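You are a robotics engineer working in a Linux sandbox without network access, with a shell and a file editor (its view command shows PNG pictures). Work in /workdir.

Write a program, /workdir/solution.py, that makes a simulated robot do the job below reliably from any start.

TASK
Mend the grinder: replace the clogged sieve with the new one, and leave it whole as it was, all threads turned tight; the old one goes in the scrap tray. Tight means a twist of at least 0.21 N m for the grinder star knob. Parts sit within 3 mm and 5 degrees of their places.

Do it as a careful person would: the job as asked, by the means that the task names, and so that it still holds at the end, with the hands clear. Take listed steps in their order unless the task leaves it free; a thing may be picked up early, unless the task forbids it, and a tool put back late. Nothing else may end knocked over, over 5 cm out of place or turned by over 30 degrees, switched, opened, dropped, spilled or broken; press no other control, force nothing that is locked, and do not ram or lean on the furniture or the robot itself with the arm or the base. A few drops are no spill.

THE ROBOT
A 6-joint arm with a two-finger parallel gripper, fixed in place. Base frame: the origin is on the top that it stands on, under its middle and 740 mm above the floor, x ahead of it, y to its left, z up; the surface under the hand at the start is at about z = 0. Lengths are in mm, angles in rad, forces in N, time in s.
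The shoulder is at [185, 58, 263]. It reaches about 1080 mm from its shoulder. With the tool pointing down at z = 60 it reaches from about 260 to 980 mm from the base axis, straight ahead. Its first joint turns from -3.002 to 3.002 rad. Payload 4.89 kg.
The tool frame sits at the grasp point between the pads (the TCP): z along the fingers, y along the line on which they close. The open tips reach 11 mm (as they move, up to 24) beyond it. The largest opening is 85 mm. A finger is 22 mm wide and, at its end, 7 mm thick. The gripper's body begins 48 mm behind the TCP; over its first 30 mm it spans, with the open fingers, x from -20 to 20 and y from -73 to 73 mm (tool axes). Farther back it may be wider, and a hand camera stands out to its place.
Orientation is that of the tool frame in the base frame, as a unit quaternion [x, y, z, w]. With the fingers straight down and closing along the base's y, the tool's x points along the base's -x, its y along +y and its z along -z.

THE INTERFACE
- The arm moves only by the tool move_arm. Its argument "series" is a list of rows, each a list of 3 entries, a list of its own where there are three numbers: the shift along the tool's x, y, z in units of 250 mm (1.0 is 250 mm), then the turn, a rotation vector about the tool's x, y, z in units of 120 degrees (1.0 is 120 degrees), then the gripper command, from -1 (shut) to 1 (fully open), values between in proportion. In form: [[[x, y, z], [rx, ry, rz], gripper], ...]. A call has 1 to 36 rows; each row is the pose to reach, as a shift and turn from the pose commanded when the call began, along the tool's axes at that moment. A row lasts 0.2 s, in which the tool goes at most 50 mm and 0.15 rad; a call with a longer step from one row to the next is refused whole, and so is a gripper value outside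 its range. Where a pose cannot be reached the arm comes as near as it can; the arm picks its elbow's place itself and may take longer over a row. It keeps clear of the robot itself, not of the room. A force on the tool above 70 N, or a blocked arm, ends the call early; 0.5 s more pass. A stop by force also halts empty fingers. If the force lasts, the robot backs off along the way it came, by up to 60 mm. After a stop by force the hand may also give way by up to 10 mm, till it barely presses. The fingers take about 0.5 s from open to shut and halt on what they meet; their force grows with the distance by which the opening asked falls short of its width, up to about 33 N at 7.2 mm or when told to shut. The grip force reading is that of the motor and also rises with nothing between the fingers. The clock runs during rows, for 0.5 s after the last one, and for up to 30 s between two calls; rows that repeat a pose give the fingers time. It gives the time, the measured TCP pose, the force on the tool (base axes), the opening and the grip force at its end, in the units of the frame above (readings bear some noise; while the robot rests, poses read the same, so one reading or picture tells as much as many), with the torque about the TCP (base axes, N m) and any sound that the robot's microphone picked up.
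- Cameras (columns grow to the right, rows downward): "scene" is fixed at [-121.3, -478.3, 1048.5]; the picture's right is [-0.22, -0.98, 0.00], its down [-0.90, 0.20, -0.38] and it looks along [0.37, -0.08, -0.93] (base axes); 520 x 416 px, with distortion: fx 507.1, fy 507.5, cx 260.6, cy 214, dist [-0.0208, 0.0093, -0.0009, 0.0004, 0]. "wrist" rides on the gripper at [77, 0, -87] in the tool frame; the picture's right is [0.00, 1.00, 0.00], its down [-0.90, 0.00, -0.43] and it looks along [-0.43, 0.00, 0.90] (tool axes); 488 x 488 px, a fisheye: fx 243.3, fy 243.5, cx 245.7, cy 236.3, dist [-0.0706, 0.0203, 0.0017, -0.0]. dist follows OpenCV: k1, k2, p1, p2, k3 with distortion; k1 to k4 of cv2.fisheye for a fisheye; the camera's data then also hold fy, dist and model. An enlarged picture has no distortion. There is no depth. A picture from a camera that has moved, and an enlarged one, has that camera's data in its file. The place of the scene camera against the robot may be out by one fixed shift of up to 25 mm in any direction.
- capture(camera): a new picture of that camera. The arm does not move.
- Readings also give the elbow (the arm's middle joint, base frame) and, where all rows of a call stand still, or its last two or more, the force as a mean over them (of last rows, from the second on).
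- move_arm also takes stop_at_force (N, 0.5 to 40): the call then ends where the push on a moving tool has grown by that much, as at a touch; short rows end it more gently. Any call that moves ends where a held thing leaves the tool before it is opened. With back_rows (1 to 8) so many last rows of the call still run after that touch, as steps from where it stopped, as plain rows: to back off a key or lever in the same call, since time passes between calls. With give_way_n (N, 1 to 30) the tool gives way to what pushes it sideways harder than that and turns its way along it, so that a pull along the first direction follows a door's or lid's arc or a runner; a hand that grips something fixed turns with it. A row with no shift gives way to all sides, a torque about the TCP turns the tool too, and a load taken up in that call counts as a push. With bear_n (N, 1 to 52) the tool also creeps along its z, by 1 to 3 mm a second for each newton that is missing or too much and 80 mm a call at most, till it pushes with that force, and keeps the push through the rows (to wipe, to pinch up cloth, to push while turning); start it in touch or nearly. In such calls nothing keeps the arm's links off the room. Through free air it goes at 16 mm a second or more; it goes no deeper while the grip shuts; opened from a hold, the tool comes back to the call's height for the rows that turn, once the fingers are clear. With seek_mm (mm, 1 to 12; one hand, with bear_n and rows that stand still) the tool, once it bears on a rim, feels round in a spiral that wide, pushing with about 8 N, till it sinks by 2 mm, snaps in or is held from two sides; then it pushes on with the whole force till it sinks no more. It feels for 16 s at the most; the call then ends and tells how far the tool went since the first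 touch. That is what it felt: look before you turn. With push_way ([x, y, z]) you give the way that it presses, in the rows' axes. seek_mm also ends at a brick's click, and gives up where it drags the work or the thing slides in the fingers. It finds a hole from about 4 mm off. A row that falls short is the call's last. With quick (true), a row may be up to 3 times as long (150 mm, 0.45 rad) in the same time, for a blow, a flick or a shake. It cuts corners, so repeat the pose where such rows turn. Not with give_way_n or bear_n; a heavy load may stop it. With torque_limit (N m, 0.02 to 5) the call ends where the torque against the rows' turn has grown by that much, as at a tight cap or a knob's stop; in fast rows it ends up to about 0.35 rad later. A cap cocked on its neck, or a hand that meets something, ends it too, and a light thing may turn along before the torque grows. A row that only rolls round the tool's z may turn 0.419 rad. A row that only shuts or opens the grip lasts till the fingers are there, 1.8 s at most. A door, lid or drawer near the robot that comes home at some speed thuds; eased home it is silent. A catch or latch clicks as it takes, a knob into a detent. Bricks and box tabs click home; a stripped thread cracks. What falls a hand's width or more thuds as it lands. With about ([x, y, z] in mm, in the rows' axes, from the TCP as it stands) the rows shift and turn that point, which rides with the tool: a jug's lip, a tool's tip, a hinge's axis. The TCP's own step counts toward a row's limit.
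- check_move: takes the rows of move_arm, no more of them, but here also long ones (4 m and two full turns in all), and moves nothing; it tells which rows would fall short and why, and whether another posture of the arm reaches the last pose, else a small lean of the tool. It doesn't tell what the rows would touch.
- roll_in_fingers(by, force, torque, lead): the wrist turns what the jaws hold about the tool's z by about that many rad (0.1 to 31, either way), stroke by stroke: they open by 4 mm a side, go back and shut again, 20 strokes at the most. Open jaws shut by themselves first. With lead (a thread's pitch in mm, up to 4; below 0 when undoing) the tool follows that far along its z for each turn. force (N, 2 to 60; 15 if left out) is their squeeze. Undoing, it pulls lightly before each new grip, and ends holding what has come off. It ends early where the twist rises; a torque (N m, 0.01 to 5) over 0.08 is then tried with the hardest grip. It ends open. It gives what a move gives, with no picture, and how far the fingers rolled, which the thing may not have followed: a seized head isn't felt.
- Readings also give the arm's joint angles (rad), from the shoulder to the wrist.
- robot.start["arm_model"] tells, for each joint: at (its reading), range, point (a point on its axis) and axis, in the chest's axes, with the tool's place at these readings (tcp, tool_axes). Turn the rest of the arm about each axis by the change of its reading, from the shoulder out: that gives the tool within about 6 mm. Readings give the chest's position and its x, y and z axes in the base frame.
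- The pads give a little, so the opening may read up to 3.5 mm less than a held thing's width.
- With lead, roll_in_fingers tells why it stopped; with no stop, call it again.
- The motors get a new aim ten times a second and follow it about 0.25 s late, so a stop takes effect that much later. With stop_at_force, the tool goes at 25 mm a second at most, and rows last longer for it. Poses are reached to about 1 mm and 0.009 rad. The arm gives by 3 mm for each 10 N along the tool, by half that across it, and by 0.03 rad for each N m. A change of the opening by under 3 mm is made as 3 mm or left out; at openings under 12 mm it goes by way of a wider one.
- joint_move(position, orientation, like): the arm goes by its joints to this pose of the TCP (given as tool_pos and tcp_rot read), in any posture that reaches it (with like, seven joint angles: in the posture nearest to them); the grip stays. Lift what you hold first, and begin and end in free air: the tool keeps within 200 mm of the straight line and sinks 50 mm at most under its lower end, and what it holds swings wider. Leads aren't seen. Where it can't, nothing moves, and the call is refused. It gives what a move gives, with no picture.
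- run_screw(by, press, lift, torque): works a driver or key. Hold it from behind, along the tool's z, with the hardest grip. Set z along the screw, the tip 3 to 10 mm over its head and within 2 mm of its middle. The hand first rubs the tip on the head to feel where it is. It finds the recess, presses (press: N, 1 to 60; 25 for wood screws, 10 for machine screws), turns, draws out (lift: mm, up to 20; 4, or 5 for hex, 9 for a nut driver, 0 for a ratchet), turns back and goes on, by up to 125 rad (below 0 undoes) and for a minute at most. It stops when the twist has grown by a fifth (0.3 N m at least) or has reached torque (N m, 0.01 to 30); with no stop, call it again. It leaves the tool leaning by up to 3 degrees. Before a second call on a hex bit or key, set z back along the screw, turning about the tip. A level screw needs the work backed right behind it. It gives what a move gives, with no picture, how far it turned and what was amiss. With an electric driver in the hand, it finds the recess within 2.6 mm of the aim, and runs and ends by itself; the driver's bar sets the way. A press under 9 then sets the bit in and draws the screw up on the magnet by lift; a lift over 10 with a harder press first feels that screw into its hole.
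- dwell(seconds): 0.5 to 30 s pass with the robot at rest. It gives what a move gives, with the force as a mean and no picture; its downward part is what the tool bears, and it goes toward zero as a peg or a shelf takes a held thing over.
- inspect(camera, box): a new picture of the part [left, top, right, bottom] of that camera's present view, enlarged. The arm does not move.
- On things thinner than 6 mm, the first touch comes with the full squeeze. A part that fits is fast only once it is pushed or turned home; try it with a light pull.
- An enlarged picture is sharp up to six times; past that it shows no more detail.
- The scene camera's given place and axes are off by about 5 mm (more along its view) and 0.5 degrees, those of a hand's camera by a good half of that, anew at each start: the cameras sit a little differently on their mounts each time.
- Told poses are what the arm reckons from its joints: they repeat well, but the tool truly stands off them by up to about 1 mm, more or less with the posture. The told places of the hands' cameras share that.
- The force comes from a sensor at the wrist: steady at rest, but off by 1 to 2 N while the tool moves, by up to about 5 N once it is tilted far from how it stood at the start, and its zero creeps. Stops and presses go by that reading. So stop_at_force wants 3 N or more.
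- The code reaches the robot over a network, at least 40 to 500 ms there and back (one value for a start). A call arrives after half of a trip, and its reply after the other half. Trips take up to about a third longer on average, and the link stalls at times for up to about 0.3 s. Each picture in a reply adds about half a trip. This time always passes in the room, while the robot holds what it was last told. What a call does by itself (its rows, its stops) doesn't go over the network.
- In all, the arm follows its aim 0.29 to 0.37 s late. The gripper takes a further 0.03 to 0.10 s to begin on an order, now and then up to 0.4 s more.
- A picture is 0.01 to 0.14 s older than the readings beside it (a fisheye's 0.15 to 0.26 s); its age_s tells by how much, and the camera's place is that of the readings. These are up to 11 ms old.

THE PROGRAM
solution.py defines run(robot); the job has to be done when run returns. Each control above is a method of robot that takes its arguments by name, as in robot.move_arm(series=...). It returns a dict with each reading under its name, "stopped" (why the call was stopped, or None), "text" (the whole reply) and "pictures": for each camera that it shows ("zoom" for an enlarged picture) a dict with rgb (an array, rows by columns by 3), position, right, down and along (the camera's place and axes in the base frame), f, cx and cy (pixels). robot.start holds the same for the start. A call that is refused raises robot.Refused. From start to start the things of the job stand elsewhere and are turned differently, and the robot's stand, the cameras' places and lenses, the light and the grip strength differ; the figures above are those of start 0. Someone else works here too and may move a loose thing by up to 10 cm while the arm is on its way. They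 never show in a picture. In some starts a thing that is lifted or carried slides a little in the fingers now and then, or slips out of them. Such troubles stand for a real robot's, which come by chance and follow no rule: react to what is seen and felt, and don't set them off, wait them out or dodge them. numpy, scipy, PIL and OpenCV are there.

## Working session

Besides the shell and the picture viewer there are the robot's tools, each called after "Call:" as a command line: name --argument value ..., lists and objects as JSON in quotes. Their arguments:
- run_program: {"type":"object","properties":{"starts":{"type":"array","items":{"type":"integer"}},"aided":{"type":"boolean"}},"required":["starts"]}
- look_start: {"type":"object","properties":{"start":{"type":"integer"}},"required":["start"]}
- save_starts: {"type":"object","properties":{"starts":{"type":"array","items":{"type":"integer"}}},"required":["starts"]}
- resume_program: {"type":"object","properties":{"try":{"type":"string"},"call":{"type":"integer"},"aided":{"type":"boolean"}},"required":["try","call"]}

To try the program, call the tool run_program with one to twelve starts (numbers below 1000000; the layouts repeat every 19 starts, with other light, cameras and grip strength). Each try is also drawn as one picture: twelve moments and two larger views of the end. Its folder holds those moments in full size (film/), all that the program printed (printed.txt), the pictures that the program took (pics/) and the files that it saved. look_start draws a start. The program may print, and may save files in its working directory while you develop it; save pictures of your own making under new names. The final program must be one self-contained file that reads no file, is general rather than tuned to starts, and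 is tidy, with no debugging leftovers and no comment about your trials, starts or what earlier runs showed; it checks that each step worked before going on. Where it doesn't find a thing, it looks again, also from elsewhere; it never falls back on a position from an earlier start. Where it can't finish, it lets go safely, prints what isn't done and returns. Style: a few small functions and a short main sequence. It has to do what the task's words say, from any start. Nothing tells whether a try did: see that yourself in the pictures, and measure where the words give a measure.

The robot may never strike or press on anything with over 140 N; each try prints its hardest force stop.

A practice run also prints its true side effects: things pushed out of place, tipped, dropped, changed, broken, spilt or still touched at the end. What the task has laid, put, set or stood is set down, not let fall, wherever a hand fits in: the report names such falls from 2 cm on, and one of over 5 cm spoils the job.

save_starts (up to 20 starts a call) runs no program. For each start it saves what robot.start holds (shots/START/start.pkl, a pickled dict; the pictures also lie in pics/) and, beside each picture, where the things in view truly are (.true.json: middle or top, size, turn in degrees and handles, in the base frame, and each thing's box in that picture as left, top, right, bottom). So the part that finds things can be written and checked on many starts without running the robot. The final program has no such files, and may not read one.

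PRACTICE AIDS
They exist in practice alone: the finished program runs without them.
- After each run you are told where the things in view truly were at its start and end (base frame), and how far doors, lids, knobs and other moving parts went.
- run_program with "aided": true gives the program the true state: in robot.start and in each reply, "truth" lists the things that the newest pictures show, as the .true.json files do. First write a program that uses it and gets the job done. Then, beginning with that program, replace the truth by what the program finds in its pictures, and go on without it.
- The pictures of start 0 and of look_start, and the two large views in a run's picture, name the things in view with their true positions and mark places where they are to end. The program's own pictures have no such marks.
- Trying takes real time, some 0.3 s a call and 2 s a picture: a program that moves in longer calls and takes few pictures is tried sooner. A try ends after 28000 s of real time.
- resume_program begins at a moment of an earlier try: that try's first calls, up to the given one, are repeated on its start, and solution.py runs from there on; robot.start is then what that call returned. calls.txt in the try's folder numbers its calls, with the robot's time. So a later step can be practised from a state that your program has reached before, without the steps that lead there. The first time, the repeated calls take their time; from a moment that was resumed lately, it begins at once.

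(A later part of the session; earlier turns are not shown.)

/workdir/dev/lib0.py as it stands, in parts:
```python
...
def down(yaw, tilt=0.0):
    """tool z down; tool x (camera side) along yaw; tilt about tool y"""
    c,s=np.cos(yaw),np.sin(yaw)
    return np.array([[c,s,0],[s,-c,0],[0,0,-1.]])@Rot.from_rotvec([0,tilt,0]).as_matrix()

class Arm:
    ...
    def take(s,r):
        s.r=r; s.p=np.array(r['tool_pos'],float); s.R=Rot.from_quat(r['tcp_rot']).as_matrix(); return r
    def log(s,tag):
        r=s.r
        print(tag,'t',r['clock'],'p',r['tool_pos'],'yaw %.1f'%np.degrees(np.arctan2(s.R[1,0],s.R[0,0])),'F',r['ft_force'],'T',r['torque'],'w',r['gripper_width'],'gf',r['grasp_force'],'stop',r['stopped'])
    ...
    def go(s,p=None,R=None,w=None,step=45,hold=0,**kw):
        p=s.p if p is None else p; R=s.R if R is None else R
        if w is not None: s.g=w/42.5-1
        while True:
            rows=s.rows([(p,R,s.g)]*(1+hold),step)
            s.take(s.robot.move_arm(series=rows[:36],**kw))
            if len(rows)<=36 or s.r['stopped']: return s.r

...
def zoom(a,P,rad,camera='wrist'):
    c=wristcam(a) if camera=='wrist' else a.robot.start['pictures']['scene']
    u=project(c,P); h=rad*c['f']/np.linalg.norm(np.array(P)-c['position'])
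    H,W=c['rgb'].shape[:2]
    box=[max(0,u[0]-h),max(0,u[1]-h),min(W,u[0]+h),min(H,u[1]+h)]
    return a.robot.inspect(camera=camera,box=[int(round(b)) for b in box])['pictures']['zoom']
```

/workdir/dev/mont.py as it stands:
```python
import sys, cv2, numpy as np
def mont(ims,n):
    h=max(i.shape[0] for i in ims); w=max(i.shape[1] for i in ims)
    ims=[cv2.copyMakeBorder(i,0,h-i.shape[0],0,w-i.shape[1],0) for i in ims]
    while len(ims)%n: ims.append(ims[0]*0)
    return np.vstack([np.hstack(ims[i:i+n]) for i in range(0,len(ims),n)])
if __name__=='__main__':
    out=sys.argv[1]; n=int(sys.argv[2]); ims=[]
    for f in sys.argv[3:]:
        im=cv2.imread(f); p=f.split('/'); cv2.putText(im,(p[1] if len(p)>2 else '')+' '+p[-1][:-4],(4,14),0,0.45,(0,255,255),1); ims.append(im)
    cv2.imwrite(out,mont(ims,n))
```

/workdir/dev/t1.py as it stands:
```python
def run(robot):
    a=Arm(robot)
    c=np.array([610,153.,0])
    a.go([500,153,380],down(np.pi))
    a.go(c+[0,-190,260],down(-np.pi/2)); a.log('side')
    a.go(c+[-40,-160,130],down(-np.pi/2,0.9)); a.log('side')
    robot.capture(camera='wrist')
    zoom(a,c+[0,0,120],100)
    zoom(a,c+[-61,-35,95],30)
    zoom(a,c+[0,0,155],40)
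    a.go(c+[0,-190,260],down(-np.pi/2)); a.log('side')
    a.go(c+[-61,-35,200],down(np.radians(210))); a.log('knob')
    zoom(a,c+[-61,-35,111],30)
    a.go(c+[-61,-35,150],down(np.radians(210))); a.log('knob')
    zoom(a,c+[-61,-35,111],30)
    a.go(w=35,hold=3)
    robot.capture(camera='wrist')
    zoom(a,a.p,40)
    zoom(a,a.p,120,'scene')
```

Call:
run_program --starts '[2]' --aided true

```text
start 2: the program crashed; ended at 9 s after 7 calls; force stops 0; side effects: none; picture: runs/004_start2/film.png
truly, at the start (base frame, mm): new sieve middle [481.0, 88.0, 17.0], turned -158.0 degrees; feed throat middle [610.0, 153.0, 124.0], turned 0.0 degrees; grinder cover middle [610.0, 168.0, 128.0], turned 0.0 degrees; grinder star knob middle [610.0, 223.0, 101.0], turned 0.0 degrees; grinder star knob middle [549.0, 118.0, 101.0], turned 0.0 degrees; grinder star knob middle [671.0, 118.0, 101.0], turned 0.0 degrees; scrap tray top [870.0, 148.0, 4.0], turned 0.0 degrees; leaflet middle [353.0, 369.0, 133.0], turned -1.0 degrees
truly, at the end (base frame, mm): new sieve middle [481.0, 88.0, 17.0], turned -158.0 degrees; feed throat middle [610.0, 153.0, 124.0], turned 0.0 degrees; grinder cover middle [610.0, 168.0, 128.0], turned 0.0 degrees; grinder star knob middle [610.0, 223.0, 101.0], turned 0.0 degrees; grinder star knob middle [671.0, 118.0, 101.0], turned 0.0 degrees; scrap tray top [870.0, 148.0, 4.0], turned 0.0 degrees; scrap tray middle [870.0, 148.0, 14.0], turned 0.0 degrees; leaflet middle [353.0, 369.0, 133.0], turned -1.0 degrees
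side t 5.3 p [610.1, -37.3, 260.4] yaw -90.0 F [0.2, -0.1, 0.2] T [0.02, 0.07, -0.02] w 85.2 gf 0.1 stop None
side t 7.6 p [569.9, -7.7, 129.9] yaw -89.8 F [2.8, 0.0, 1.3] T [0.17, 0.26, -0.27] w 85.2 gf 0.1 stop None
Traceback (most recent call last):
  File "solution.py", line 67, in run
    zoom(a,c+[0,0,155],40)
    ~~~~^^^^^^^^^^^^^^^^^^
  File "solution.py", line 57, in zoom
    return a.robot.inspect(camera=camera,box=[int(round(b)) for b in box])['pictures']['zoom']
           ~~~~~~~~~~~~~~~^^^^^^^^^^^^^^^^^^^^^^^^^^^^^^^^^^^^^^^^^^^^^^^^
Refused: 513 is not a number from 0 to 488
```

```bash
cd /workdir; d=$(ls -d runs/* | tail -1); python3 dev/mont.py dev/a.png 4 $(ls $d/pics/*.png | tail -n +3)
```

```text
(no output)
```

View /workdir/dev/a.png

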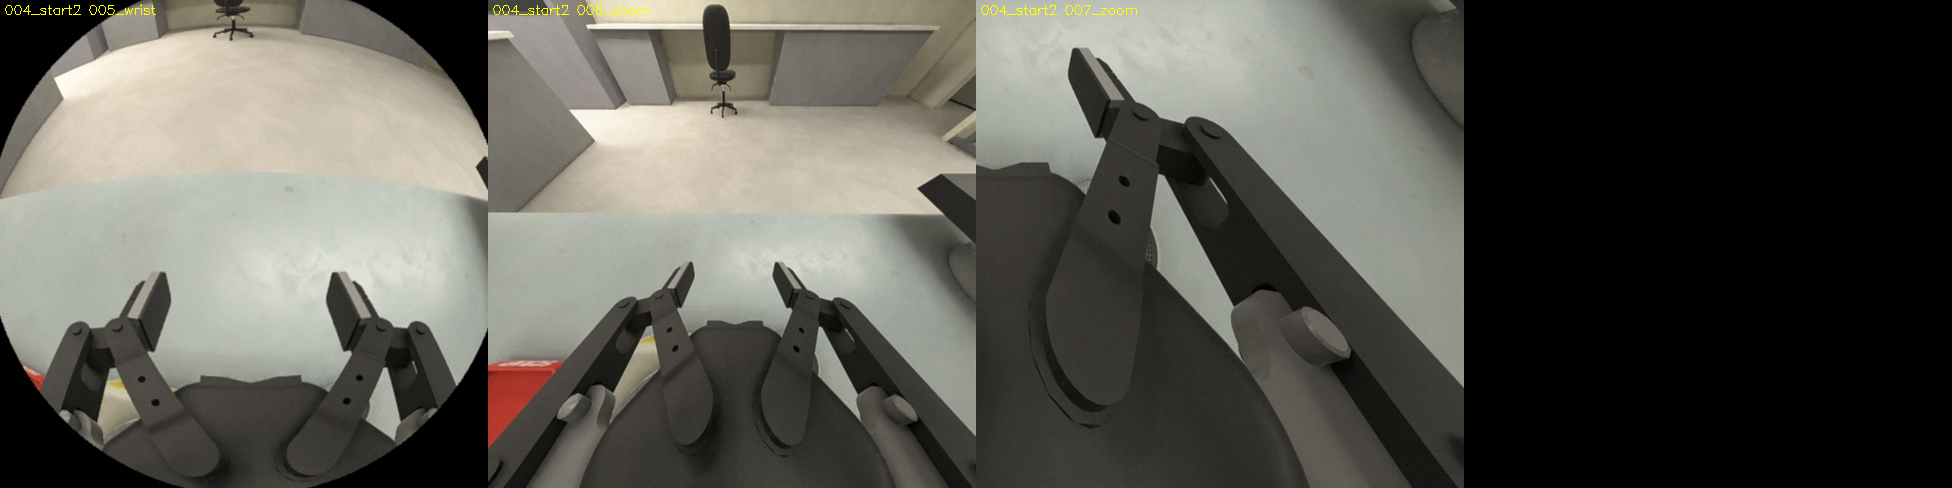

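```bash
cd /workdir; sed -i 's/a.go(c+\[-40,-160,130\],down(-np.pi\/2,0.9))/a.go(c+[-40,-160,170],down(-np.pi\/2,-0.95))/' dev/t1.py; cat dev/lib0.py dev/t1.py > solution.py
```

```text
(no output)
```

Call:
run_program --starts '[2]'

```text
start 2: the program ran to its end; ended at 18 s after 16 calls; force stops 0; side effects: none; picture: runs/005_start2/film.png
truly, at the start (base frame, mm): new sieve middle [481.0, 88.0, 17.0], turned -158.0 degrees; feed throat middle [610.0, 153.0, 124.0], turned 0.0 degrees; grinder cover middle [610.0, 168.0, 128.0], turned 0.0 degrees; grinder star knob middle [610.0, 223.0, 101.0], turned 0.0 degrees; grinder star knob middle [549.0, 118.0, 101.0], turned 0.0 degrees; grinder star knob middle [671.0, 118.0, 101.0], turned 0.0 degrees; scrap tray top [870.0, 148.0, 4.0], turned 0.0 degrees; leaflet middle [353.0, 369.0, 133.0], turned -1.0 degrees
truly, at the end (base frame, mm): new sieve middle [481.0, 88.0, 17.0], turned -158.0 degrees; feed throat middle [610.0, 153.0, 124.0], turned 0.0 degrees; grinder cover middle [610.0, 168.0, 128.0], turned 0.0 degrees; grinder star knob middle [610.0, 223.0, 101.0], turned 0.0 degrees; grinder star knob middle [549.0, 118.0, 101.0], turned 0.0 degrees; grinder star knob middle [671.0, 118.0, 101.0], turned 0.0 degrees; scrap tray top [870.0, 148.0, 4.0], turned 0.0 degrees; leaflet middle [353.0, 369.0, 133.0], turned -1.0 degrees; scrap tray middle [870.0, 148.0, 14.0], turned 0.0 degrees
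side t 5.3 p [610.1, -37.3, 260.4] yaw -90.0 F [0.2, -0.1, 0.2] T [0.02, 0.07, -0.02] w 85.2 gf 0.1 stop None
side t 7.5 p [569.4, -7.4, 170.3] yaw -90.1 F [0.1, -2.2, 0.4] T [0.2, 0.0, -0.03] w 85.2 gf 0.1 stop None
side t 10.7 p [610.3, -37.1, 260.1] yaw -89.7 F [0.5, -0.5, -0.5] T [0.06, 0.11, -0.03] w 85.2 gf 0.0 stop None
knob t 13.2 p [549.3, 118.7, 199.8] yaw -150.0 F [0.6, -0.3, 0.2] T [0.06, 0.1, -0.02] w 85.2 gf 0.1 stop None
knob t 14.6 p [549.6, 117.3, 149.9] yaw -150.1 F [0.2, -0.1, 1.0] T [0.01, 0.03, -0.01] w 85.2 gf 0.0 stop None
```

```bash
cd /workdir; d=$(ls -d runs/* | tail -1); python3 dev/mont.py dev/a.png 4 $(ls $d/pics/*.png | tail -n +3)
```

```text
(no output)
```

View /workdir/dev/a.png

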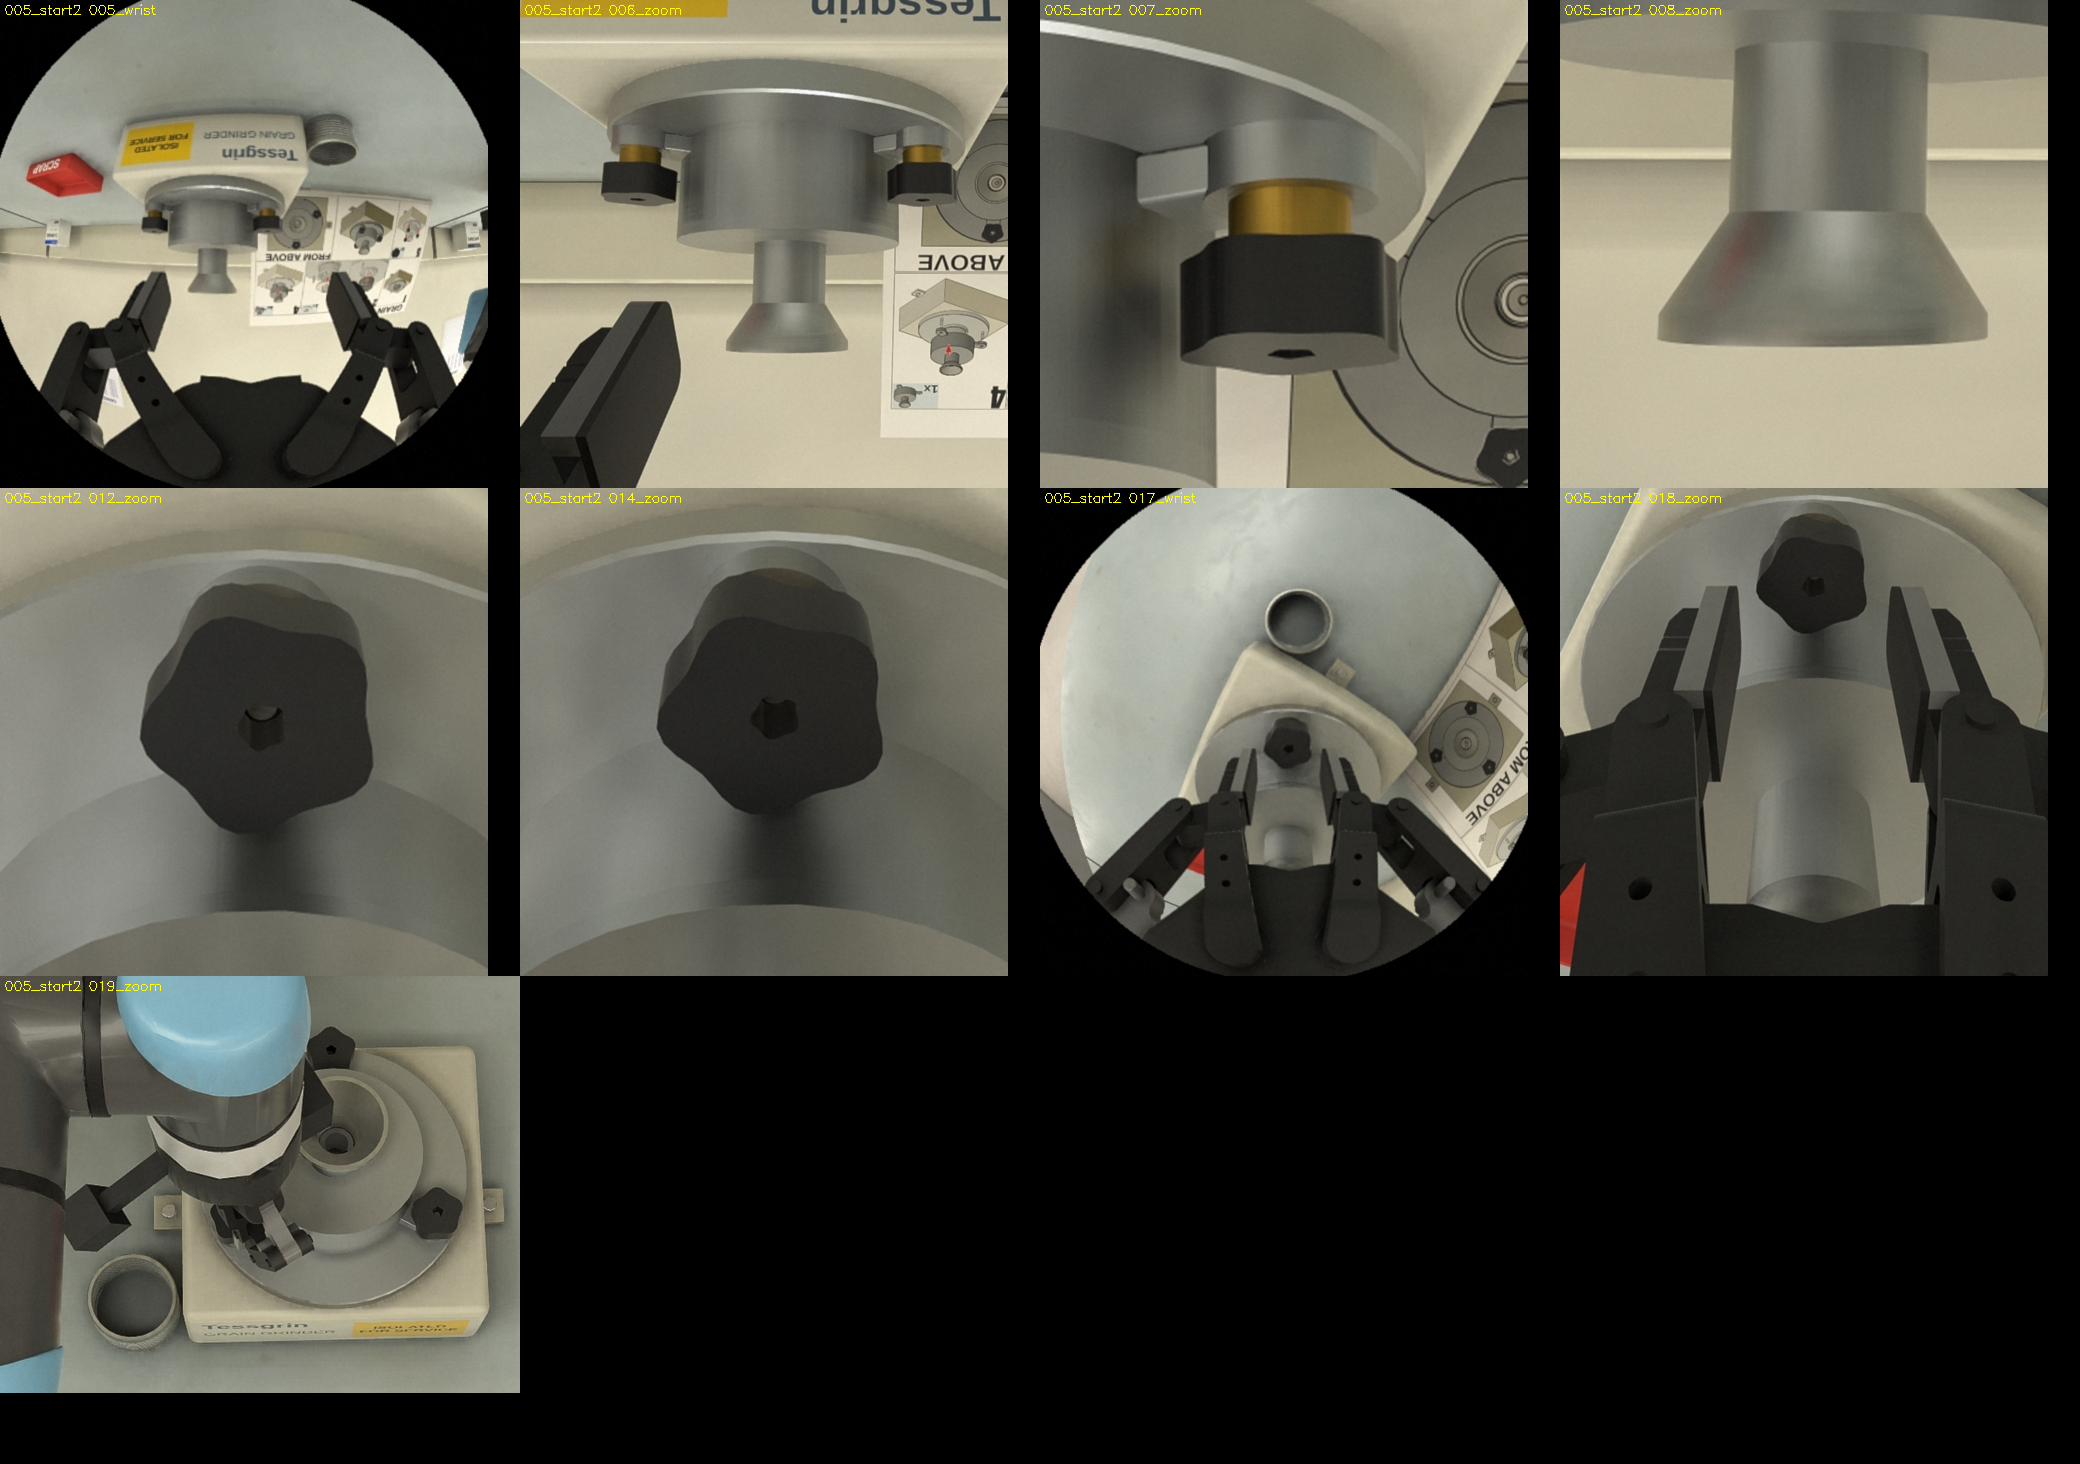

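```bash
cd /workdir; cat > dev/t1.py <<'E'
def run(robot):
    a=Arm(robot)
    c=np.array([610,153.,0])
    a.go([500,153,380],down(np.pi))
    y0=np.radians(210); k=c+70*np.array([np.cos(y0),np.sin(y0),0])
    h=np.radians(18)
    a.go(k+[0,0,200],down(y0-h),w=39)
    a.go(k+[0,0,150],down(y0-h)); a.log('above')
    a.go(k+[0,0,124],down(y0-h),stop_at_force=8); a.log('down')
    for i in range(4):
        a.go(w=0,hold=1); a.log('shut')
        a.go(a.p,down(y0+h)); a.log('turned')
        a.go(w=38,hold=1); a.log('open')
        a.go(k+[0,0,124],down(y0-h)); a.log('back')
        zoom(a,k+[0,0,111],35)
    r=a.take(robot.roll_in_fingers(by=-0.6,force=15,lead=-1)); print(r['text']); a.log('roll')
    zoom(a,k+[0,0,111],35)
    r=a.take(robot.roll_in_fingers(by=-3,force=15,lead=-1)); print(r['text']); a.log('roll')
    zoom(a,k+[0,0,111],35)
E
cat dev/lib0.py dev/t1.py > solution.py
```

```text
(no output)
```

Call:
run_program --starts '[2]' --aided true

```text
start 2: the program ran to its end; ended at 69 s after 28 calls; force stops 0; side effects: none; picture: runs/006_start2/film.png
truly, at the start (base frame, mm): new sieve middle [481.0, 88.0, 17.0], turned -158.0 degrees; feed throat middle [610.0, 153.0, 124.0], turned 0.0 degrees; grinder cover middle [610.0, 168.0, 128.0], turned 0.0 degrees; grinder star knob middle [610.0, 223.0, 101.0], turned 0.0 degrees; grinder star knob middle [549.0, 118.0, 101.0], turned 0.0 degrees; grinder star knob middle [671.0, 118.0, 101.0], turned 0.0 degrees; scrap tray top [870.0, 148.0, 4.0], turned 0.0 degrees; leaflet middle [353.0, 369.0, 133.0], turned -1.0 degrees
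truly, at the end (base frame, mm): new sieve middle [481.0, 88.0, 17.0], turned -158.0 degrees; feed throat middle [610.0, 153.0, 124.0], turned 0.0 degrees; grinder cover middle [610.0, 168.0, 128.0], turned 0.0 degrees; grinder star knob middle [610.0, 223.0, 101.0], turned 0.0 degrees; grinder star knob middle [549.0, 118.0, 101.0], turned -104.0 degrees; grinder star knob middle [671.0, 118.0, 101.0], turned 0.0 degrees; scrap tray top [870.0, 148.0, 4.0], turned 0.0 degrees; scrap tray middle [870.0, 148.0, 14.0], turned 0.0 degrees; leaflet middle [353.0, 369.0, 133.0], turned -1.0 degrees
 gf 0.1 stop None
shut t 15.2 p [549.0, 117.8, 123.6] yaw -168.3 F [1.3, -2.7, 1.2] T [-0.04, 0.1, -0.01] w 30.8 gf 35.0 stop None
turned t 17.0 p [549.2, 117.6, 123.7] yaw -132.0 F [0.0, -4.0, -0.2] T [0.02, 0.08, -0.05] w 30.8 gf 34.8 stop None
open t 18.8 p [549.3, 117.6, 123.7] yaw -131.9 F [0.1, 0.2, -0.1] T [-0.03, 0.03, -0.01] w 38.4 gf 0.0 stop None
back t 20.6 p [549.2, 118.6, 123.9] yaw -168.1 F [0.4, -0.5, 0.1] T [0.07, 0.07, -0.01] w 38.4 gf 0.0 stop None
shut t 22.2 p [549.2, 117.9, 124.4] yaw -168.1 F [0.1, -3.0, 1.0] T [-0.04, -0.08, -0.03] w 30.8 gf 34.8 stop None
turned t 24.0 p [549.3, 117.8, 124.5] yaw -131.8 F [0.2, -4.1, -0.1] T [0.08, 0.1, -0.03] w 30.8 gf 34.9 stop None
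open t 25.4 p [549.3, 118.9, 124.5] yaw -131.8 F [0.3, -0.6, 1.0] T [0.09, 0.05, -0.01] w 38.4 gf 0.0 stop None
back t 27.2 p [549.3, 118.0, 123.6] yaw -168.0 F [0.6, -0.2, 0.3] T [0.06, 0.1, -0.01] w 38.4 gf 0.0 stop None
shut t 28.9 p [549.3, 118.1, 123.6] yaw -168.0 F [0.3, 0.4, 0.6] T [0.07, 0.04, 0.0] w 30.8 gf 34.8 stop None
turned t 30.6 p [549.3, 118.2, 123.7] yaw -132.2 F [0.5, -0.1, 0.5] T [0.03, 0.08, -0.04] w 30.8 gf 34.9 stop None
open t 32.0 p [549.3, 118.2, 123.7] yaw -132.2 F [0.8, -0.4, 0.3] T [0.06, 0.14, 0.0] w 38.4 gf 0.1 stop None
back t 33.8 p [549.2, 118.2, 123.5] yaw -168.0 F [0.4, 0.2, 0.3] T [-0.03, 0.08, 0.0] w 38.4 gf 0.1 stop None
clock: 40.4
tool_pos: [549.2, 118.2, 123.7]
tcp_rot: [-0.394, 0.919, 0.0, 0.0]
ft_force: [0.9, -0.4, 0.7]
mean force: [0.89, -0.4, 0.52]
torque: [0.03, 0.13, -0.02]
gripper_width: 45.6
grasp_force: 0.1
joint angles: [-0.033, 0.319, 0.0, 2.124, 2.445, 1.571, -0.843]
elbow: [193.9, 3.1, 666.0]
chest position: [0.1, 0.0, 263.0]
chest axes: [[1.0, 0.0, 0.0], [0.0, 1.0, 0.0], [0.0, 0.0, 1.0]]
fingers rolled: -0.593
strokes: 1
roll t 40.4 p [549.2, 118.2, 123.7] yaw -133.6 F [0.9, -0.4, 0.7] T [0.03, 0.13, -0.02] w 45.6 gf 0.1 stop None
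clock: 69.0
tool_pos: [558.0, 82.2, 123.7]
tcp_rot: [0.906, -0.423, -0.012, -0.016]
ft_force: [0.9, -0.2, 0.4]
mean force: [0.85, -0.15, 0.47]
torque: [0.03, 0.13, 0.0]
gripper_width: 0.0
grasp_force: 26.6
joint angles: [-0.124, 0.321, 0.0, 2.119, 2.428, 1.534, -2.393]
elbow: [194.0, -10.3, 666.2]
chest position: [0.1, 0.0, 263.0]
chest axes: [[1.0, 0.0, 0.0], [0.0, 1.0, 0.0], [0.0, 0.0, 1.0]]
fingers rolled: -0.506
strokes: 2
stopped: the grip shut on nothing
roll t 69.0 p [558.0, 82.2, 123.7] yaw -50.0 F [0.9, -0.2, 0.4] T [0.03, 0.13, 0.0] w 0.0 gf 26.6 stop the grip shut on nothing
```

```bash
cd /workdir; d=$(ls -d runs/* | tail -1); cat $d/printed.txt; python3 dev/mont.py dev/a.png 3 $(ls $d/pics/*.png | tail -n +3)
```

```text
above t 5.1 p [549.9, 118.3, 150.4] yaw -167.7 F [0.2, 0.0, 0.4] T [0.02, 0.05, -0.01] w 39.2 gf 0.1 stop None
down t 7.0 p [548.7, 118.2, 123.3] yaw -168.2 F [0.5, -0.3, 0.2] T [0.07, 0.09, 0.01] w 39.2 gf 0.0 stop None
shut t 8.6 p [548.8, 117.7, 123.5] yaw -168.3 F [0.2, -0.2, 0.2] T [-0.04, 0.02, -0.02] w 30.8 gf 34.8 stop None
turned t 10.4 p [549.2, 117.3, 123.7] yaw -131.8 F [-0.6, -0.2, 0.5] T [-0.03, -0.25, -0.03] w 30.8 gf 34.8 stop None
open t 11.8 p [549.3, 117.4, 123.7] yaw -131.7 F [-0.2, -0.1, 0.5] T [0.03, -0.01, 0.0] w 37.6 gf 0.0 stop None
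back t 13.6 p [549.0, 118.4, 123.5] yaw -168.4 F [1.0, 0.0, 0.1] T [0.01, 0.15, 0.0] w 37.6 gf 0.1 stop None
shut t 15.2 p [549.0, 117.8, 123.6] yaw -168.3 F [1.3, -2.7, 1.2] T [-0.04, 0.1, -0.01] w 30.8 gf 35.0 stop None
turned t 17.0 p [549.2, 117.6, 123.7] yaw -132.0 F [0.0, -4.0, -0.2] T [0.02, 0.08, -0.05] w 30.8 gf 34.8 stop None
open t 18.8 p [549.3, 117.6, 123.7] yaw -131.9 F [0.1, 0.2, -0.1] T [-0.03, 0.03, -0.01] w 38.4 gf 0.0 stop None
back t 20.6 p [549.2, 118.6, 123.9] yaw -168.1 F [0.4, -0.5, 0.1] T [0.07, 0.07, -0.01] w 38.4 gf 0.0 stop None
shut t 22.2 p [549.2, 117.9, 124.4] yaw -168.1 F [0.1, -3.0, 1.0] T [-0.04, -0.08, -0.03] w 30.8 gf 34.8 stop None
turned t 24.0 p [549.3, 117.8, 124.5] yaw -131.8 F [0.2, -4.1, -0.1] T [0.08, 0.1, -0.03] w 30.8 gf 34.9 stop None
open t 25.4 p [549.3, 118.9, 124.5] yaw -131.8 F [0.3, -0.6, 1.0] T [0.09, 0.05, -0.01] w 38.4 gf 0.0 stop None
back t 27.2 p [549.3, 118.0, 123.6] yaw -168.0 F [0.6, -0.2, 0.3] T [0.06, 0.1, -0.01] w 38.4 gf 0.0 stop None
shut t 28.9 p [549.3, 118.1, 123.6] yaw -168.0 F [0.3, 0.4, 0.6] T [0.07, 0.04, 0.0] w 30.8 gf 34.8 stop None
turned t 30.6 p [549.3, 118.2, 123.7] yaw -132.2 F [0.5, -0.1, 0.5] T [0.03, 0.08, -0.04] w 30.8 gf 34.9 stop None
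open t 32.0 p [549.3, 118.2, 123.7] yaw -132.2 F [0.8, -0.4, 0.3] T [0.06, 0.14, 0.0] w 38.4 gf 0.1 stop None
back t 33.8 p [549.2, 118.2, 123.5] yaw -168.0 F [0.4, 0.2, 0.3] T [-0.03, 0.08, 0.0] w 38.4 gf 0.1 stop None
clock: 40.4
tool_pos: [549.2, 118.2, 123.7]
tcp_rot: [-0.394, 0.919, 0.0, 0.0]
ft_force: [0.9, -0.4, 0.7]
mean force: [0.89, -0.4, 0.52]
torque: [0.03, 0.13, -0.02]
gripper_width: 45.6
grasp_force: 0.1
joint angles: [-0.033, 0.319, 0.0, 2.124, 2.445, 1.571, -0.843]
elbow: [193.9, 3.1, 666.0]
chest position: [0.1, 0.0, 263.0]
chest axes: [[1.0, 0.0, 0.0], [0.0, 1.0, 0.0], [0.0, 0.0, 1.0]]
fingers rolled: -0.593
strokes: 1
roll t 40.4 p [549.2, 118.2, 123.7] yaw -133.6 F [0.9, -0.4, 0.7] T [0.03, 0.13, -0.02] w 45.6 gf 0.1 stop None
clock: 69.0
tool_pos: [558.0, 82.2, 123.7]
tcp_rot: [0.906, -0.423, -0.012, -0.016]
ft_force: [0.9, -0.2, 0.4]
mean force: [0.85, -0.15, 0.47]
torque: [0.03, 0.13, 0.0]
gripper_width: 0.0
grasp_force: 26.6
joint angles: [-0.124, 0.321, 0.0, 2.119, 2.428, 1.534, -2.393]
elbow: [194.0, -10.3, 666.2]
chest position: [0.1, 0.0, 263.0]
chest axes: [[1.0, 0.0, 0.0], [0.0, 1.0, 0.0], [0.0, 0.0, 1.0]]
fingers rolled: -0.506
strokes: 2
stopped: the grip shut on nothing
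roll t 69.0 p [558.0, 82.2, 123.7] yaw -50.0 F [0.9, -0.2, 0.4] T [0.03, 0.13, 0.0] w 0.0 gf 26.6 stop the grip shut on nothing
```

View /workdir/dev/a.png

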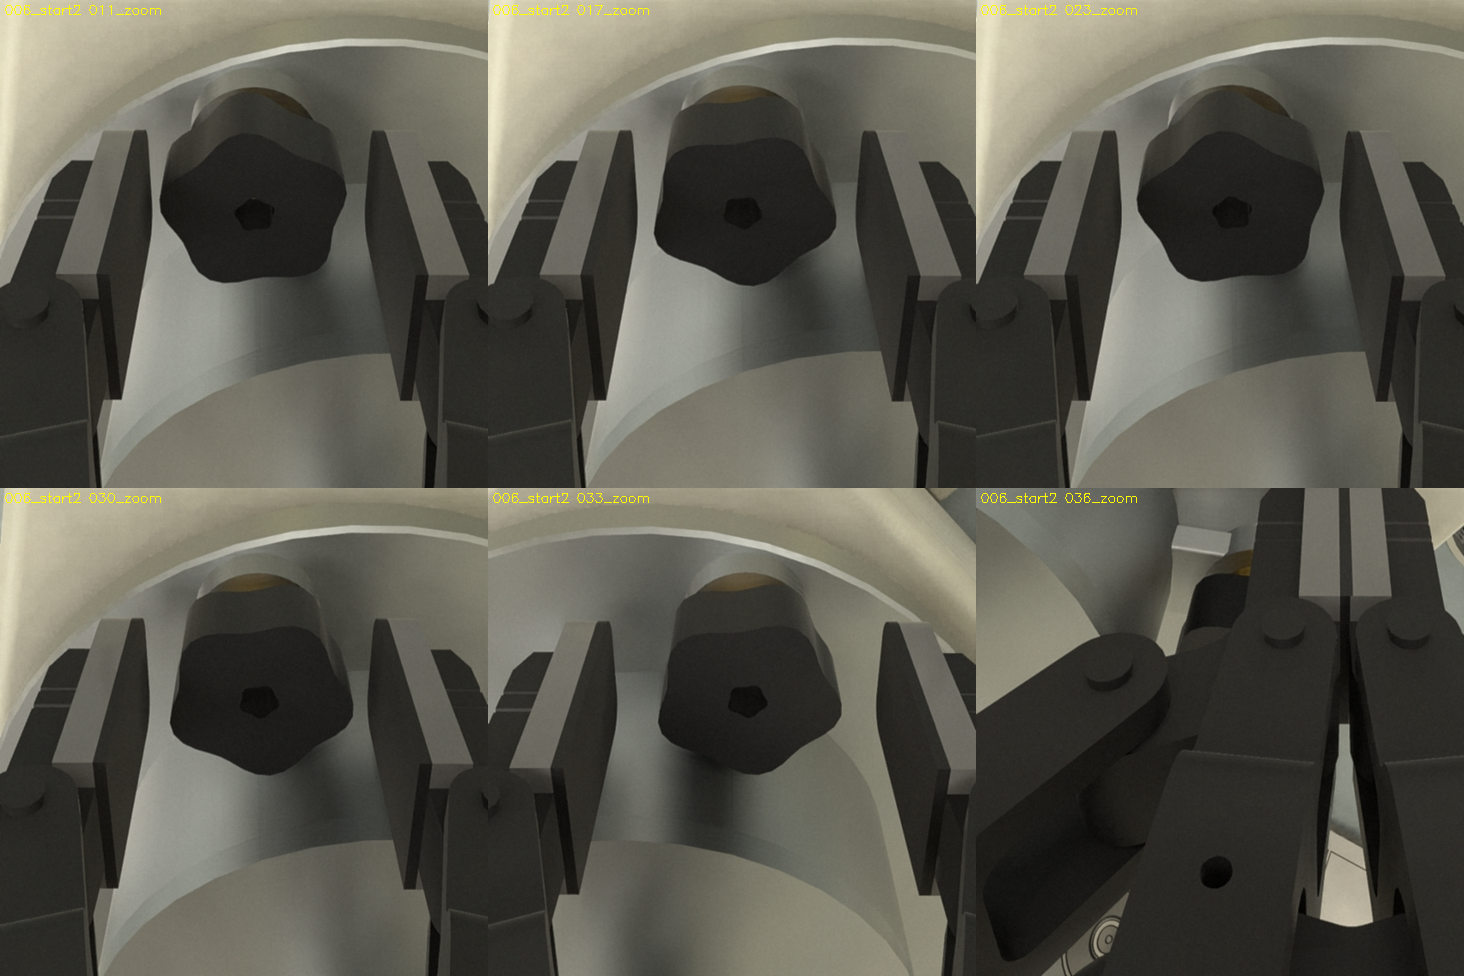

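```bash
cd /workdir; cat > dev/t1.py <<'E'
def roll(x,g,z=0): return [[0,0,z/250],[0,0,x/np.radians(120)],g]
def run(robot):
    a=Arm(robot)
    c=np.array([610,153.,0])
    a.go([500,153,380],down(np.pi))
    y0=np.radians(210); k=c+70*np.array([np.cos(y0),np.sin(y0),0])
    h=np.radians(18)
    a.go(k+[0,0,200],down(y0-h),w=38)
    a.go(k+[0,0,150],down(y0-h)); a.log('above')
    a.go(k+[0,0,124],down(y0-h),stop_at_force=8); a.log('down')
    o=38/42.5-1; s=-2*h
    stroke=[roll(0,-1),roll(s/2,-1),roll(s,-1),roll(s,-1),roll(s,o),roll(s/2,o),roll(0,o)]
    for i in range(16):
        t=time.time()
        a.take(robot.move_arm(series=stroke*5)); a.log('strokes %d real %.1f'%(5*i+5,time.time()-t))
        zoom(a,k+[0,0,111],35)
        print([(t['centre'],t['yaw'],t['tilt']) for t in robot.capture(camera='wrist')['truth'] if 'knob' in t['name']])
        a.take(robot.move_arm(series=[roll(0,-1),roll(0,-1,-1.5)])); a.log('  pull')
        if abs(a.r['ft_force'][2])<1.5: break
        a.take(robot.move_arm(series=[roll(0,-1,1.5),roll(0,o,1.5)]))
    a.g=-1
    a.go(a.p+[0,0,30],stop_at_force=8); a.log('lift')
    zoom(a,k+[0,0,111],45)
E
cat dev/lib0.py dev/t1.py > solution.py
```

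```text
(no output)
```

Call:
run_program --starts '[2]' --aided true

```text
start 2: the program ran to its end; ended at 200 s after 70 calls; force stops 0; side effects: gm knob2 is still touched; picture: runs/007_start2/film.png
truly, at the start (base frame, mm): new sieve middle [481.0, 88.0, 17.0], turned -158.0 degrees; feed throat middle [610.0, 153.0, 124.0], turned 0.0 degrees; grinder cover middle [610.0, 168.0, 128.0], turned 0.0 degrees; grinder star knob middle [610.0, 223.0, 101.0], turned 0.0 degrees; grinder star knob middle [549.0, 118.0, 101.0], turned 0.0 degrees; grinder star knob middle [671.0, 118.0, 101.0], turned 0.0 degrees; scrap tray top [870.0, 148.0, 4.0], turned 0.0 degrees; leaflet middle [353.0, 369.0, 133.0], turned -1.0 degrees
truly, at the end (base frame, mm): new sieve middle [481.0, 88.0, 17.0], turned -158.0 degrees; feed throat middle [610.0, 153.0, 124.0], turned 0.0 degrees; grinder cover middle [610.0, 168.0, 128.0], turned 0.0 degrees; grinder star knob middle [610.0, 223.0, 101.0], turned 0.0 degrees; grinder star knob middle [549.0, 118.0, 138.0], turned 97.0 degrees; grinder star knob middle [671.0, 118.0, 101.0], turned 0.0 degrees; scrap tray top [870.0, 148.0, 4.0], turned 0.0 degrees; leaflet middle [353.0, 369.0, 133.0], turned -1.0 degrees; scrap tray middle [870.0, 148.0, 14.0], turned 0.0 degrees
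7.0 p [549.1, 117.7, 123.4] yaw -168.2 F [0.4, 0.0, 0.4] T [-0.01, 0.07, 0.01] w 37.6 gf 0.2 stop None
[([610.0, 223.0, 101.0], 0.0, 0), ([549.0, 118.0, 104.0], 131.0, 0), ([671.0, 118.0, 101.0], 0.0, 0)]
  pull t 108.9 p [549.1, 117.8, 123.5] yaw -168.1 F [0.8, -0.2, -2.1] T [0.04, 0.03, 0.01] w 30.8 gf 34.9 stop None
strokes 40 real 3.9 t 121.7 p [549.1, 117.7, 123.4] yaw -168.2 F [0.2, -0.4, 0.4] T [0.07, 0.06, 0.03] w 38.4 gf 0.0 stop None
[([610.0, 223.0, 101.0], 0.0, 0), ([549.0, 118.0, 104.0], -54.0, 0), ([671.0, 118.0, 101.0], 0.0, 0)]
  pull t 123.5 p [549.1, 117.8, 123.5] yaw -168.2 F [0.6, -0.5, -2.4] T [0.09, 0.01, 0.02] w 30.4 gf 34.7 stop None
strokes 45 real 5.2 t 136.9 p [549.1, 118.2, 123.4] yaw -168.1 F [0.4, -0.4, 0.4] T [0.06, 0.09, 0.0] w 38.8 gf 0.1 stop None
[([610.0, 223.0, 101.0], 0.0, 0), ([549.0, 118.0, 105.0], 118.0, 0), ([671.0, 118.0, 101.0], 0.0, 0)]
  pull t 138.8 p [549.2, 117.8, 123.6] yaw -168.1 F [0.7, -0.2, -2.3] T [-0.1, 0.02, -0.02] w 29.6 gf 35.1 stop None
strokes 50 real 4.1 t 151.6 p [549.1, 117.8, 123.4] yaw -168.3 F [0.0, -0.4, 0.4] T [0.07, 0.01, 0.0] w 38.0 gf 0.1 stop None
[([610.0, 223.0, 101.0], 0.0, 0), ([549.0, 118.0, 105.0], -66.0, 0), ([671.0, 118.0, 101.0], 0.0, 0)]
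  pull t 153.4 p [549.1, 117.9, 123.5] yaw -168.1 F [1.2, 0.2, -1.9] T [0.0, 0.07, 0.0] w 30.0 gf 34.9 stop None
strokes 55 real 4.1 t 166.0 p [549.1, 117.7, 123.5] yaw -168.4 F [0.6, 0.1, 0.6] T [-0.02, 0.11, -0.03] w 38.4 gf 0.1 stop None
[([610.0, 223.0, 101.0], 0.0, 0), ([549.0, 118.0, 106.0], 104.0, 0), ([671.0, 118.0, 101.0], 0.0, 0)]
  pull t 167.9 p [549.1, 117.8, 123.5] yaw -168.1 F [0.8, 0.3, -2.2] T [-0.05, 0.04, 0.0] w 30.8 gf 34.9 stop None
strokes 60 real 4.1 t 180.9 p [549.1, 117.9, 123.6] yaw -168.2 F [0.4, -0.3, -0.3] T [0.05, 0.09, 0.0] w 38.4 gf 0.0 stop None
[([610.0, 223.0, 101.0], 0.0, 0), ([549.0, 118.0, 106.0], -80.0, 0), ([671.0, 118.0, 101.0], 0.0, 0)]
  pull t 182.8 p [549.1, 117.9, 123.7] yaw -168.1 F [1.3, -0.5, -2.9] T [0.05, 0.11, -0.03] w 30.8 gf 35.0 stop None
strokes 65 real 3.8 t 195.6 p [548.9, 117.9, 123.4] yaw -168.3 F [0.1, -0.3, 0.2] T [0.05, 0.05, 0.0] w 38.4 gf 0.0 stop None
[([610.0, 223.0, 101.0], 0.0, 0), ([549.0, 118.0, 107.0], 97.0, 0), ([671.0, 118.0, 101.0], 0.0, 0)]
  pull t 197.4 p [548.8, 117.8, 124.7] yaw -168.2 F [0.1, -0.6, 0.2] T [0.08, 0.04, -0.02] w 30.8 gf 34.5 stop None
lift t 199.4 p [549.2, 117.9, 154.8] yaw -168.2 F [0.8, -0.1, 0.1] T [0.04, 0.15, -0.01] w 30.8 gf 34.9 stop None
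```

```bash
cd /workdir; d=$(ls -d runs/* | tail -1); cat $d/printed.txt; python3 dev/mont.py dev/a.png 4 $(ls $d/pics/*zoom.png | tail -n 8)
```

```text
above t 5.1 p [550.0, 118.2, 150.5] yaw -167.7 F [0.4, 0.1, 0.3] T [0.0, 0.07, -0.01] w 38.4 gf 0.1 stop None
down t 7.0 p [548.8, 118.1, 123.3] yaw -168.2 F [0.5, -0.3, 0.2] T [0.07, 0.09, 0.01] w 38.4 gf 0.0 stop None
strokes 5 real 6.0 t 18.6 p [548.9, 117.6, 123.6] yaw -168.3 F [0.0, 0.3, 0.1] T [-0.04, 0.01, -0.03] w 38.0 gf 0.1 stop None
[([610.0, 223.0, 101.0], 0.0, 0), ([549.0, 118.0, 101.0], 174.0, 0), ([671.0, 118.0, 101.0], 0.0, 0)]
  pull t 20.5 p [549.0, 117.7, 123.7] yaw -168.2 F [1.2, -0.1, -2.5] T [0.06, 0.07, -0.03] w 30.8 gf 35.2 stop None
strokes 10 real 6.7 t 33.9 p [548.9, 117.6, 123.5] yaw -168.2 F [0.6, 0.1, 0.2] T [-0.03, 0.1, -0.01] w 37.6 gf 0.1 stop None
[([610.0, 223.0, 101.0], 0.0, 0), ([549.0, 118.0, 101.0], -11.0, 0), ([671.0, 118.0, 101.0], 0.0, 0)]
  pull t 35.8 p [548.9, 117.8, 123.6] yaw -168.0 F [1.0, 0.2, -2.3] T [-0.01, 0.05, -0.02] w 30.8 gf 34.5 stop None
strokes 15 real 6.0 t 48.6 p [549.1, 117.7, 123.6] yaw -168.2 F [0.2, -0.3, 0.9] T [0.04, 0.04, 0.0] w 38.4 gf 0.0 stop None
[([610.0, 223.0, 101.0], 0.0, 0), ([549.0, 118.0, 102.0], 163.0, 0), ([671.0, 118.0, 101.0], 0.0, 0)]
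  pull t 50.4 p [549.1, 117.8, 123.6] yaw -168.2 F [1.0, 0.0, -1.7] T [0.02, 0.04, 0.0] w 30.4 gf 34.5 stop None
strokes 20 real 6.4 t 63.2 p [549.0, 117.7, 123.5] yaw -168.2 F [0.3, -0.3, 0.4] T [0.04, 0.05, 0.0] w 38.8 gf 0.0 stop None
[([610.0, 223.0, 101.0], 0.0, 0), ([549.0, 118.0, 102.0], -26.0, 0), ([671.0, 118.0, 101.0], 0.0, 0)]
  pull t 65.1 p [549.0, 117.8, 123.7] yaw -168.1 F [1.1, -0.4, -2.3] T [0.08, 0.05, -0.02] w 29.6 gf 35.8 stop None
strokes 25 real 5.4 t 77.9 p [549.0, 117.7, 123.7] yaw -168.3 F [0.2, -0.1, 0.2] T [0.03, 0.06, -0.01] w 38.0 gf 0.1 stop None
[([610.0, 223.0, 101.0], 0.0, 0), ([549.0, 118.0, 103.0], 149.0, 0), ([671.0, 118.0, 101.0], 0.0, 0)]
  pull t 79.8 p [549.1, 117.8, 123.8] yaw -168.1 F [1.1, -0.2, -2.3] T [0.06, 0.08, 0.0] w 30.4 gf 34.7 stop None
strokes 30 real 3.3 t 92.3 p [549.0, 117.6, 123.3] yaw -168.3 F [0.9, -0.7, 0.2] T [0.11, 0.13, 0.0] w 38.0 gf 0.1 stop None
[([610.0, 223.0, 101.0], 0.0, 0), ([549.0, 118.0, 103.0], -43.0, 0), ([671.0, 118.0, 101.0], 0.0, 0)]
  pull t 94.2 p [549.0, 117.8, 123.4] yaw -168.2 F [1.5, -0.6, -2.3] T [0.12, 0.12, -0.01] w 30.8 gf 34.9 stop None
strokes 35 real 3.8 t 107.0 p [549.1, 117.7, 123.4] yaw -168.2 F [0.4, 0.0, 0.4] T [-0.01, 0.07, 0.01] w 37.6 gf 0.2 stop None
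[([610.0, 223.0, 101.0], 0.0, 0), ([549.0, 118.0, 104.0], 131.0, 0), ([671.0, 118.0, 101.0], 0.0, 0)]
  pull t 108.9 p [549.1, 117.8, 123.5] yaw -168.1 F [0.8, -0.2, -2.1] T [0.04, 0.03, 0.01] w 30.8 gf 34.9 stop None
strokes 40 real 3.9 t 121.7 p [549.1, 117.7, 123.4] yaw -168.2 F [0.2, -0.4, 0.4] T [0.07, 0.06, 0.03] w 38.4 gf 0.0 stop None
[([610.0, 223.0, 101.0], 0.0, 0), ([549.0, 118.0, 104.0], -54.0, 0), ([671.0, 118.0, 101.0], 0.0, 0)]
  pull t 123.5 p [549.1, 117.8, 123.5] yaw -168.2 F [0.6, -0.5, -2.4] T [0.09, 0.01, 0.02] w 30.4 gf 34.7 stop None
strokes 45 real 5.2 t 136.9 p [549.1, 118.2, 123.4] yaw -168.1 F [0.4, -0.4, 0.4] T [0.06, 0.09, 0.0] w 38.8 gf 0.1 stop None
[([610.0, 223.0, 101.0], 0.0, 0), ([549.0, 118.0, 105.0], 118.0, 0), ([671.0, 118.0, 101.0], 0.0, 0)]
  pull t 138.8 p [549.2, 117.8, 123.6] yaw -168.1 F [0.7, -0.2, -2.3] T [-0.1, 0.02, -0.02] w 29.6 gf 35.1 stop None
strokes 50 real 4.1 t 151.6 p [549.1, 117.8, 123.4] yaw -168.3 F [0.0, -0.4, 0.4] T [0.07, 0.01, 0.0] w 38.0 gf 0.1 stop None
[([610.0, 223.0, 101.0], 0.0, 0), ([549.0, 118.0, 105.0], -66.0, 0), ([671.0, 118.0, 101.0], 0.0, 0)]
  pull t 153.4 p [549.1, 117.9, 123.5] yaw -168.1 F [1.2, 0.2, -1.9] T [0.0, 0.07, 0.0] w 30.0 gf 34.9 stop None
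strokes 55 real 4.1 t 166.0 p [549.1, 117.7, 123.5] yaw -168.4 F [0.6, 0.1, 0.6] T [-0.02, 0.11, -0.03] w 38.4 gf 0.1 stop None
[([610.0, 223.0, 101.0], 0.0, 0), ([549.0, 118.0, 106.0], 104.0, 0), ([671.0, 118.0, 101.0], 0.0, 0)]
  pull t 167.9 p [549.1, 117.8, 123.5] yaw -168.1 F [0.8, 0.3, -2.2] T [-0.05, 0.04, 0.0] w 30.8 gf 34.9 stop None
strokes 60 real 4.1 t 180.9 p [549.1, 117.9, 123.6] yaw -168.2 F [0.4, -0.3, -0.3] T [0.05, 0.09, 0.0] w 38.4 gf 0.0 stop None
[([610.0, 223.0, 101.0], 0.0, 0), ([549.0, 118.0, 106.0], -80.0, 0), ([671.0, 118.0, 101.0], 0.0, 0)]
  pull t 182.8 p [549.1, 117.9, 123.7] yaw -168.1 F [1.3, -0.5, -2.9] T [0.05, 0.11, -0.03] w 30.8 gf 35.0 stop None
strokes 65 real 3.8 t 195.6 p [548.9, 117.9, 123.4] yaw -168.3 F [0.1, -0.3, 0.2] T [0.05, 0.05, 0.0] w 38.4 gf 0.0 stop None
[([610.0, 223.0, 101.0], 0.0, 0), ([549.0, 118.0, 107.0], 97.0, 0), ([671.0, 118.0, 101.0], 0.0, 0)]
  pull t 197.4 p [548.8, 117.8, 124.7] yaw -168.2 F [0.1, -0.6, 0.2] T [0.08, 0.04, -0.02] w 30.8 gf 34.5 stop None
lift t 199.4 p [549.2, 117.9, 154.8] yaw -168.2 F [0.8, -0.1, 0.1] T [0.04, 0.15, -0.01] w 30.8 gf 34.9 stop None
```

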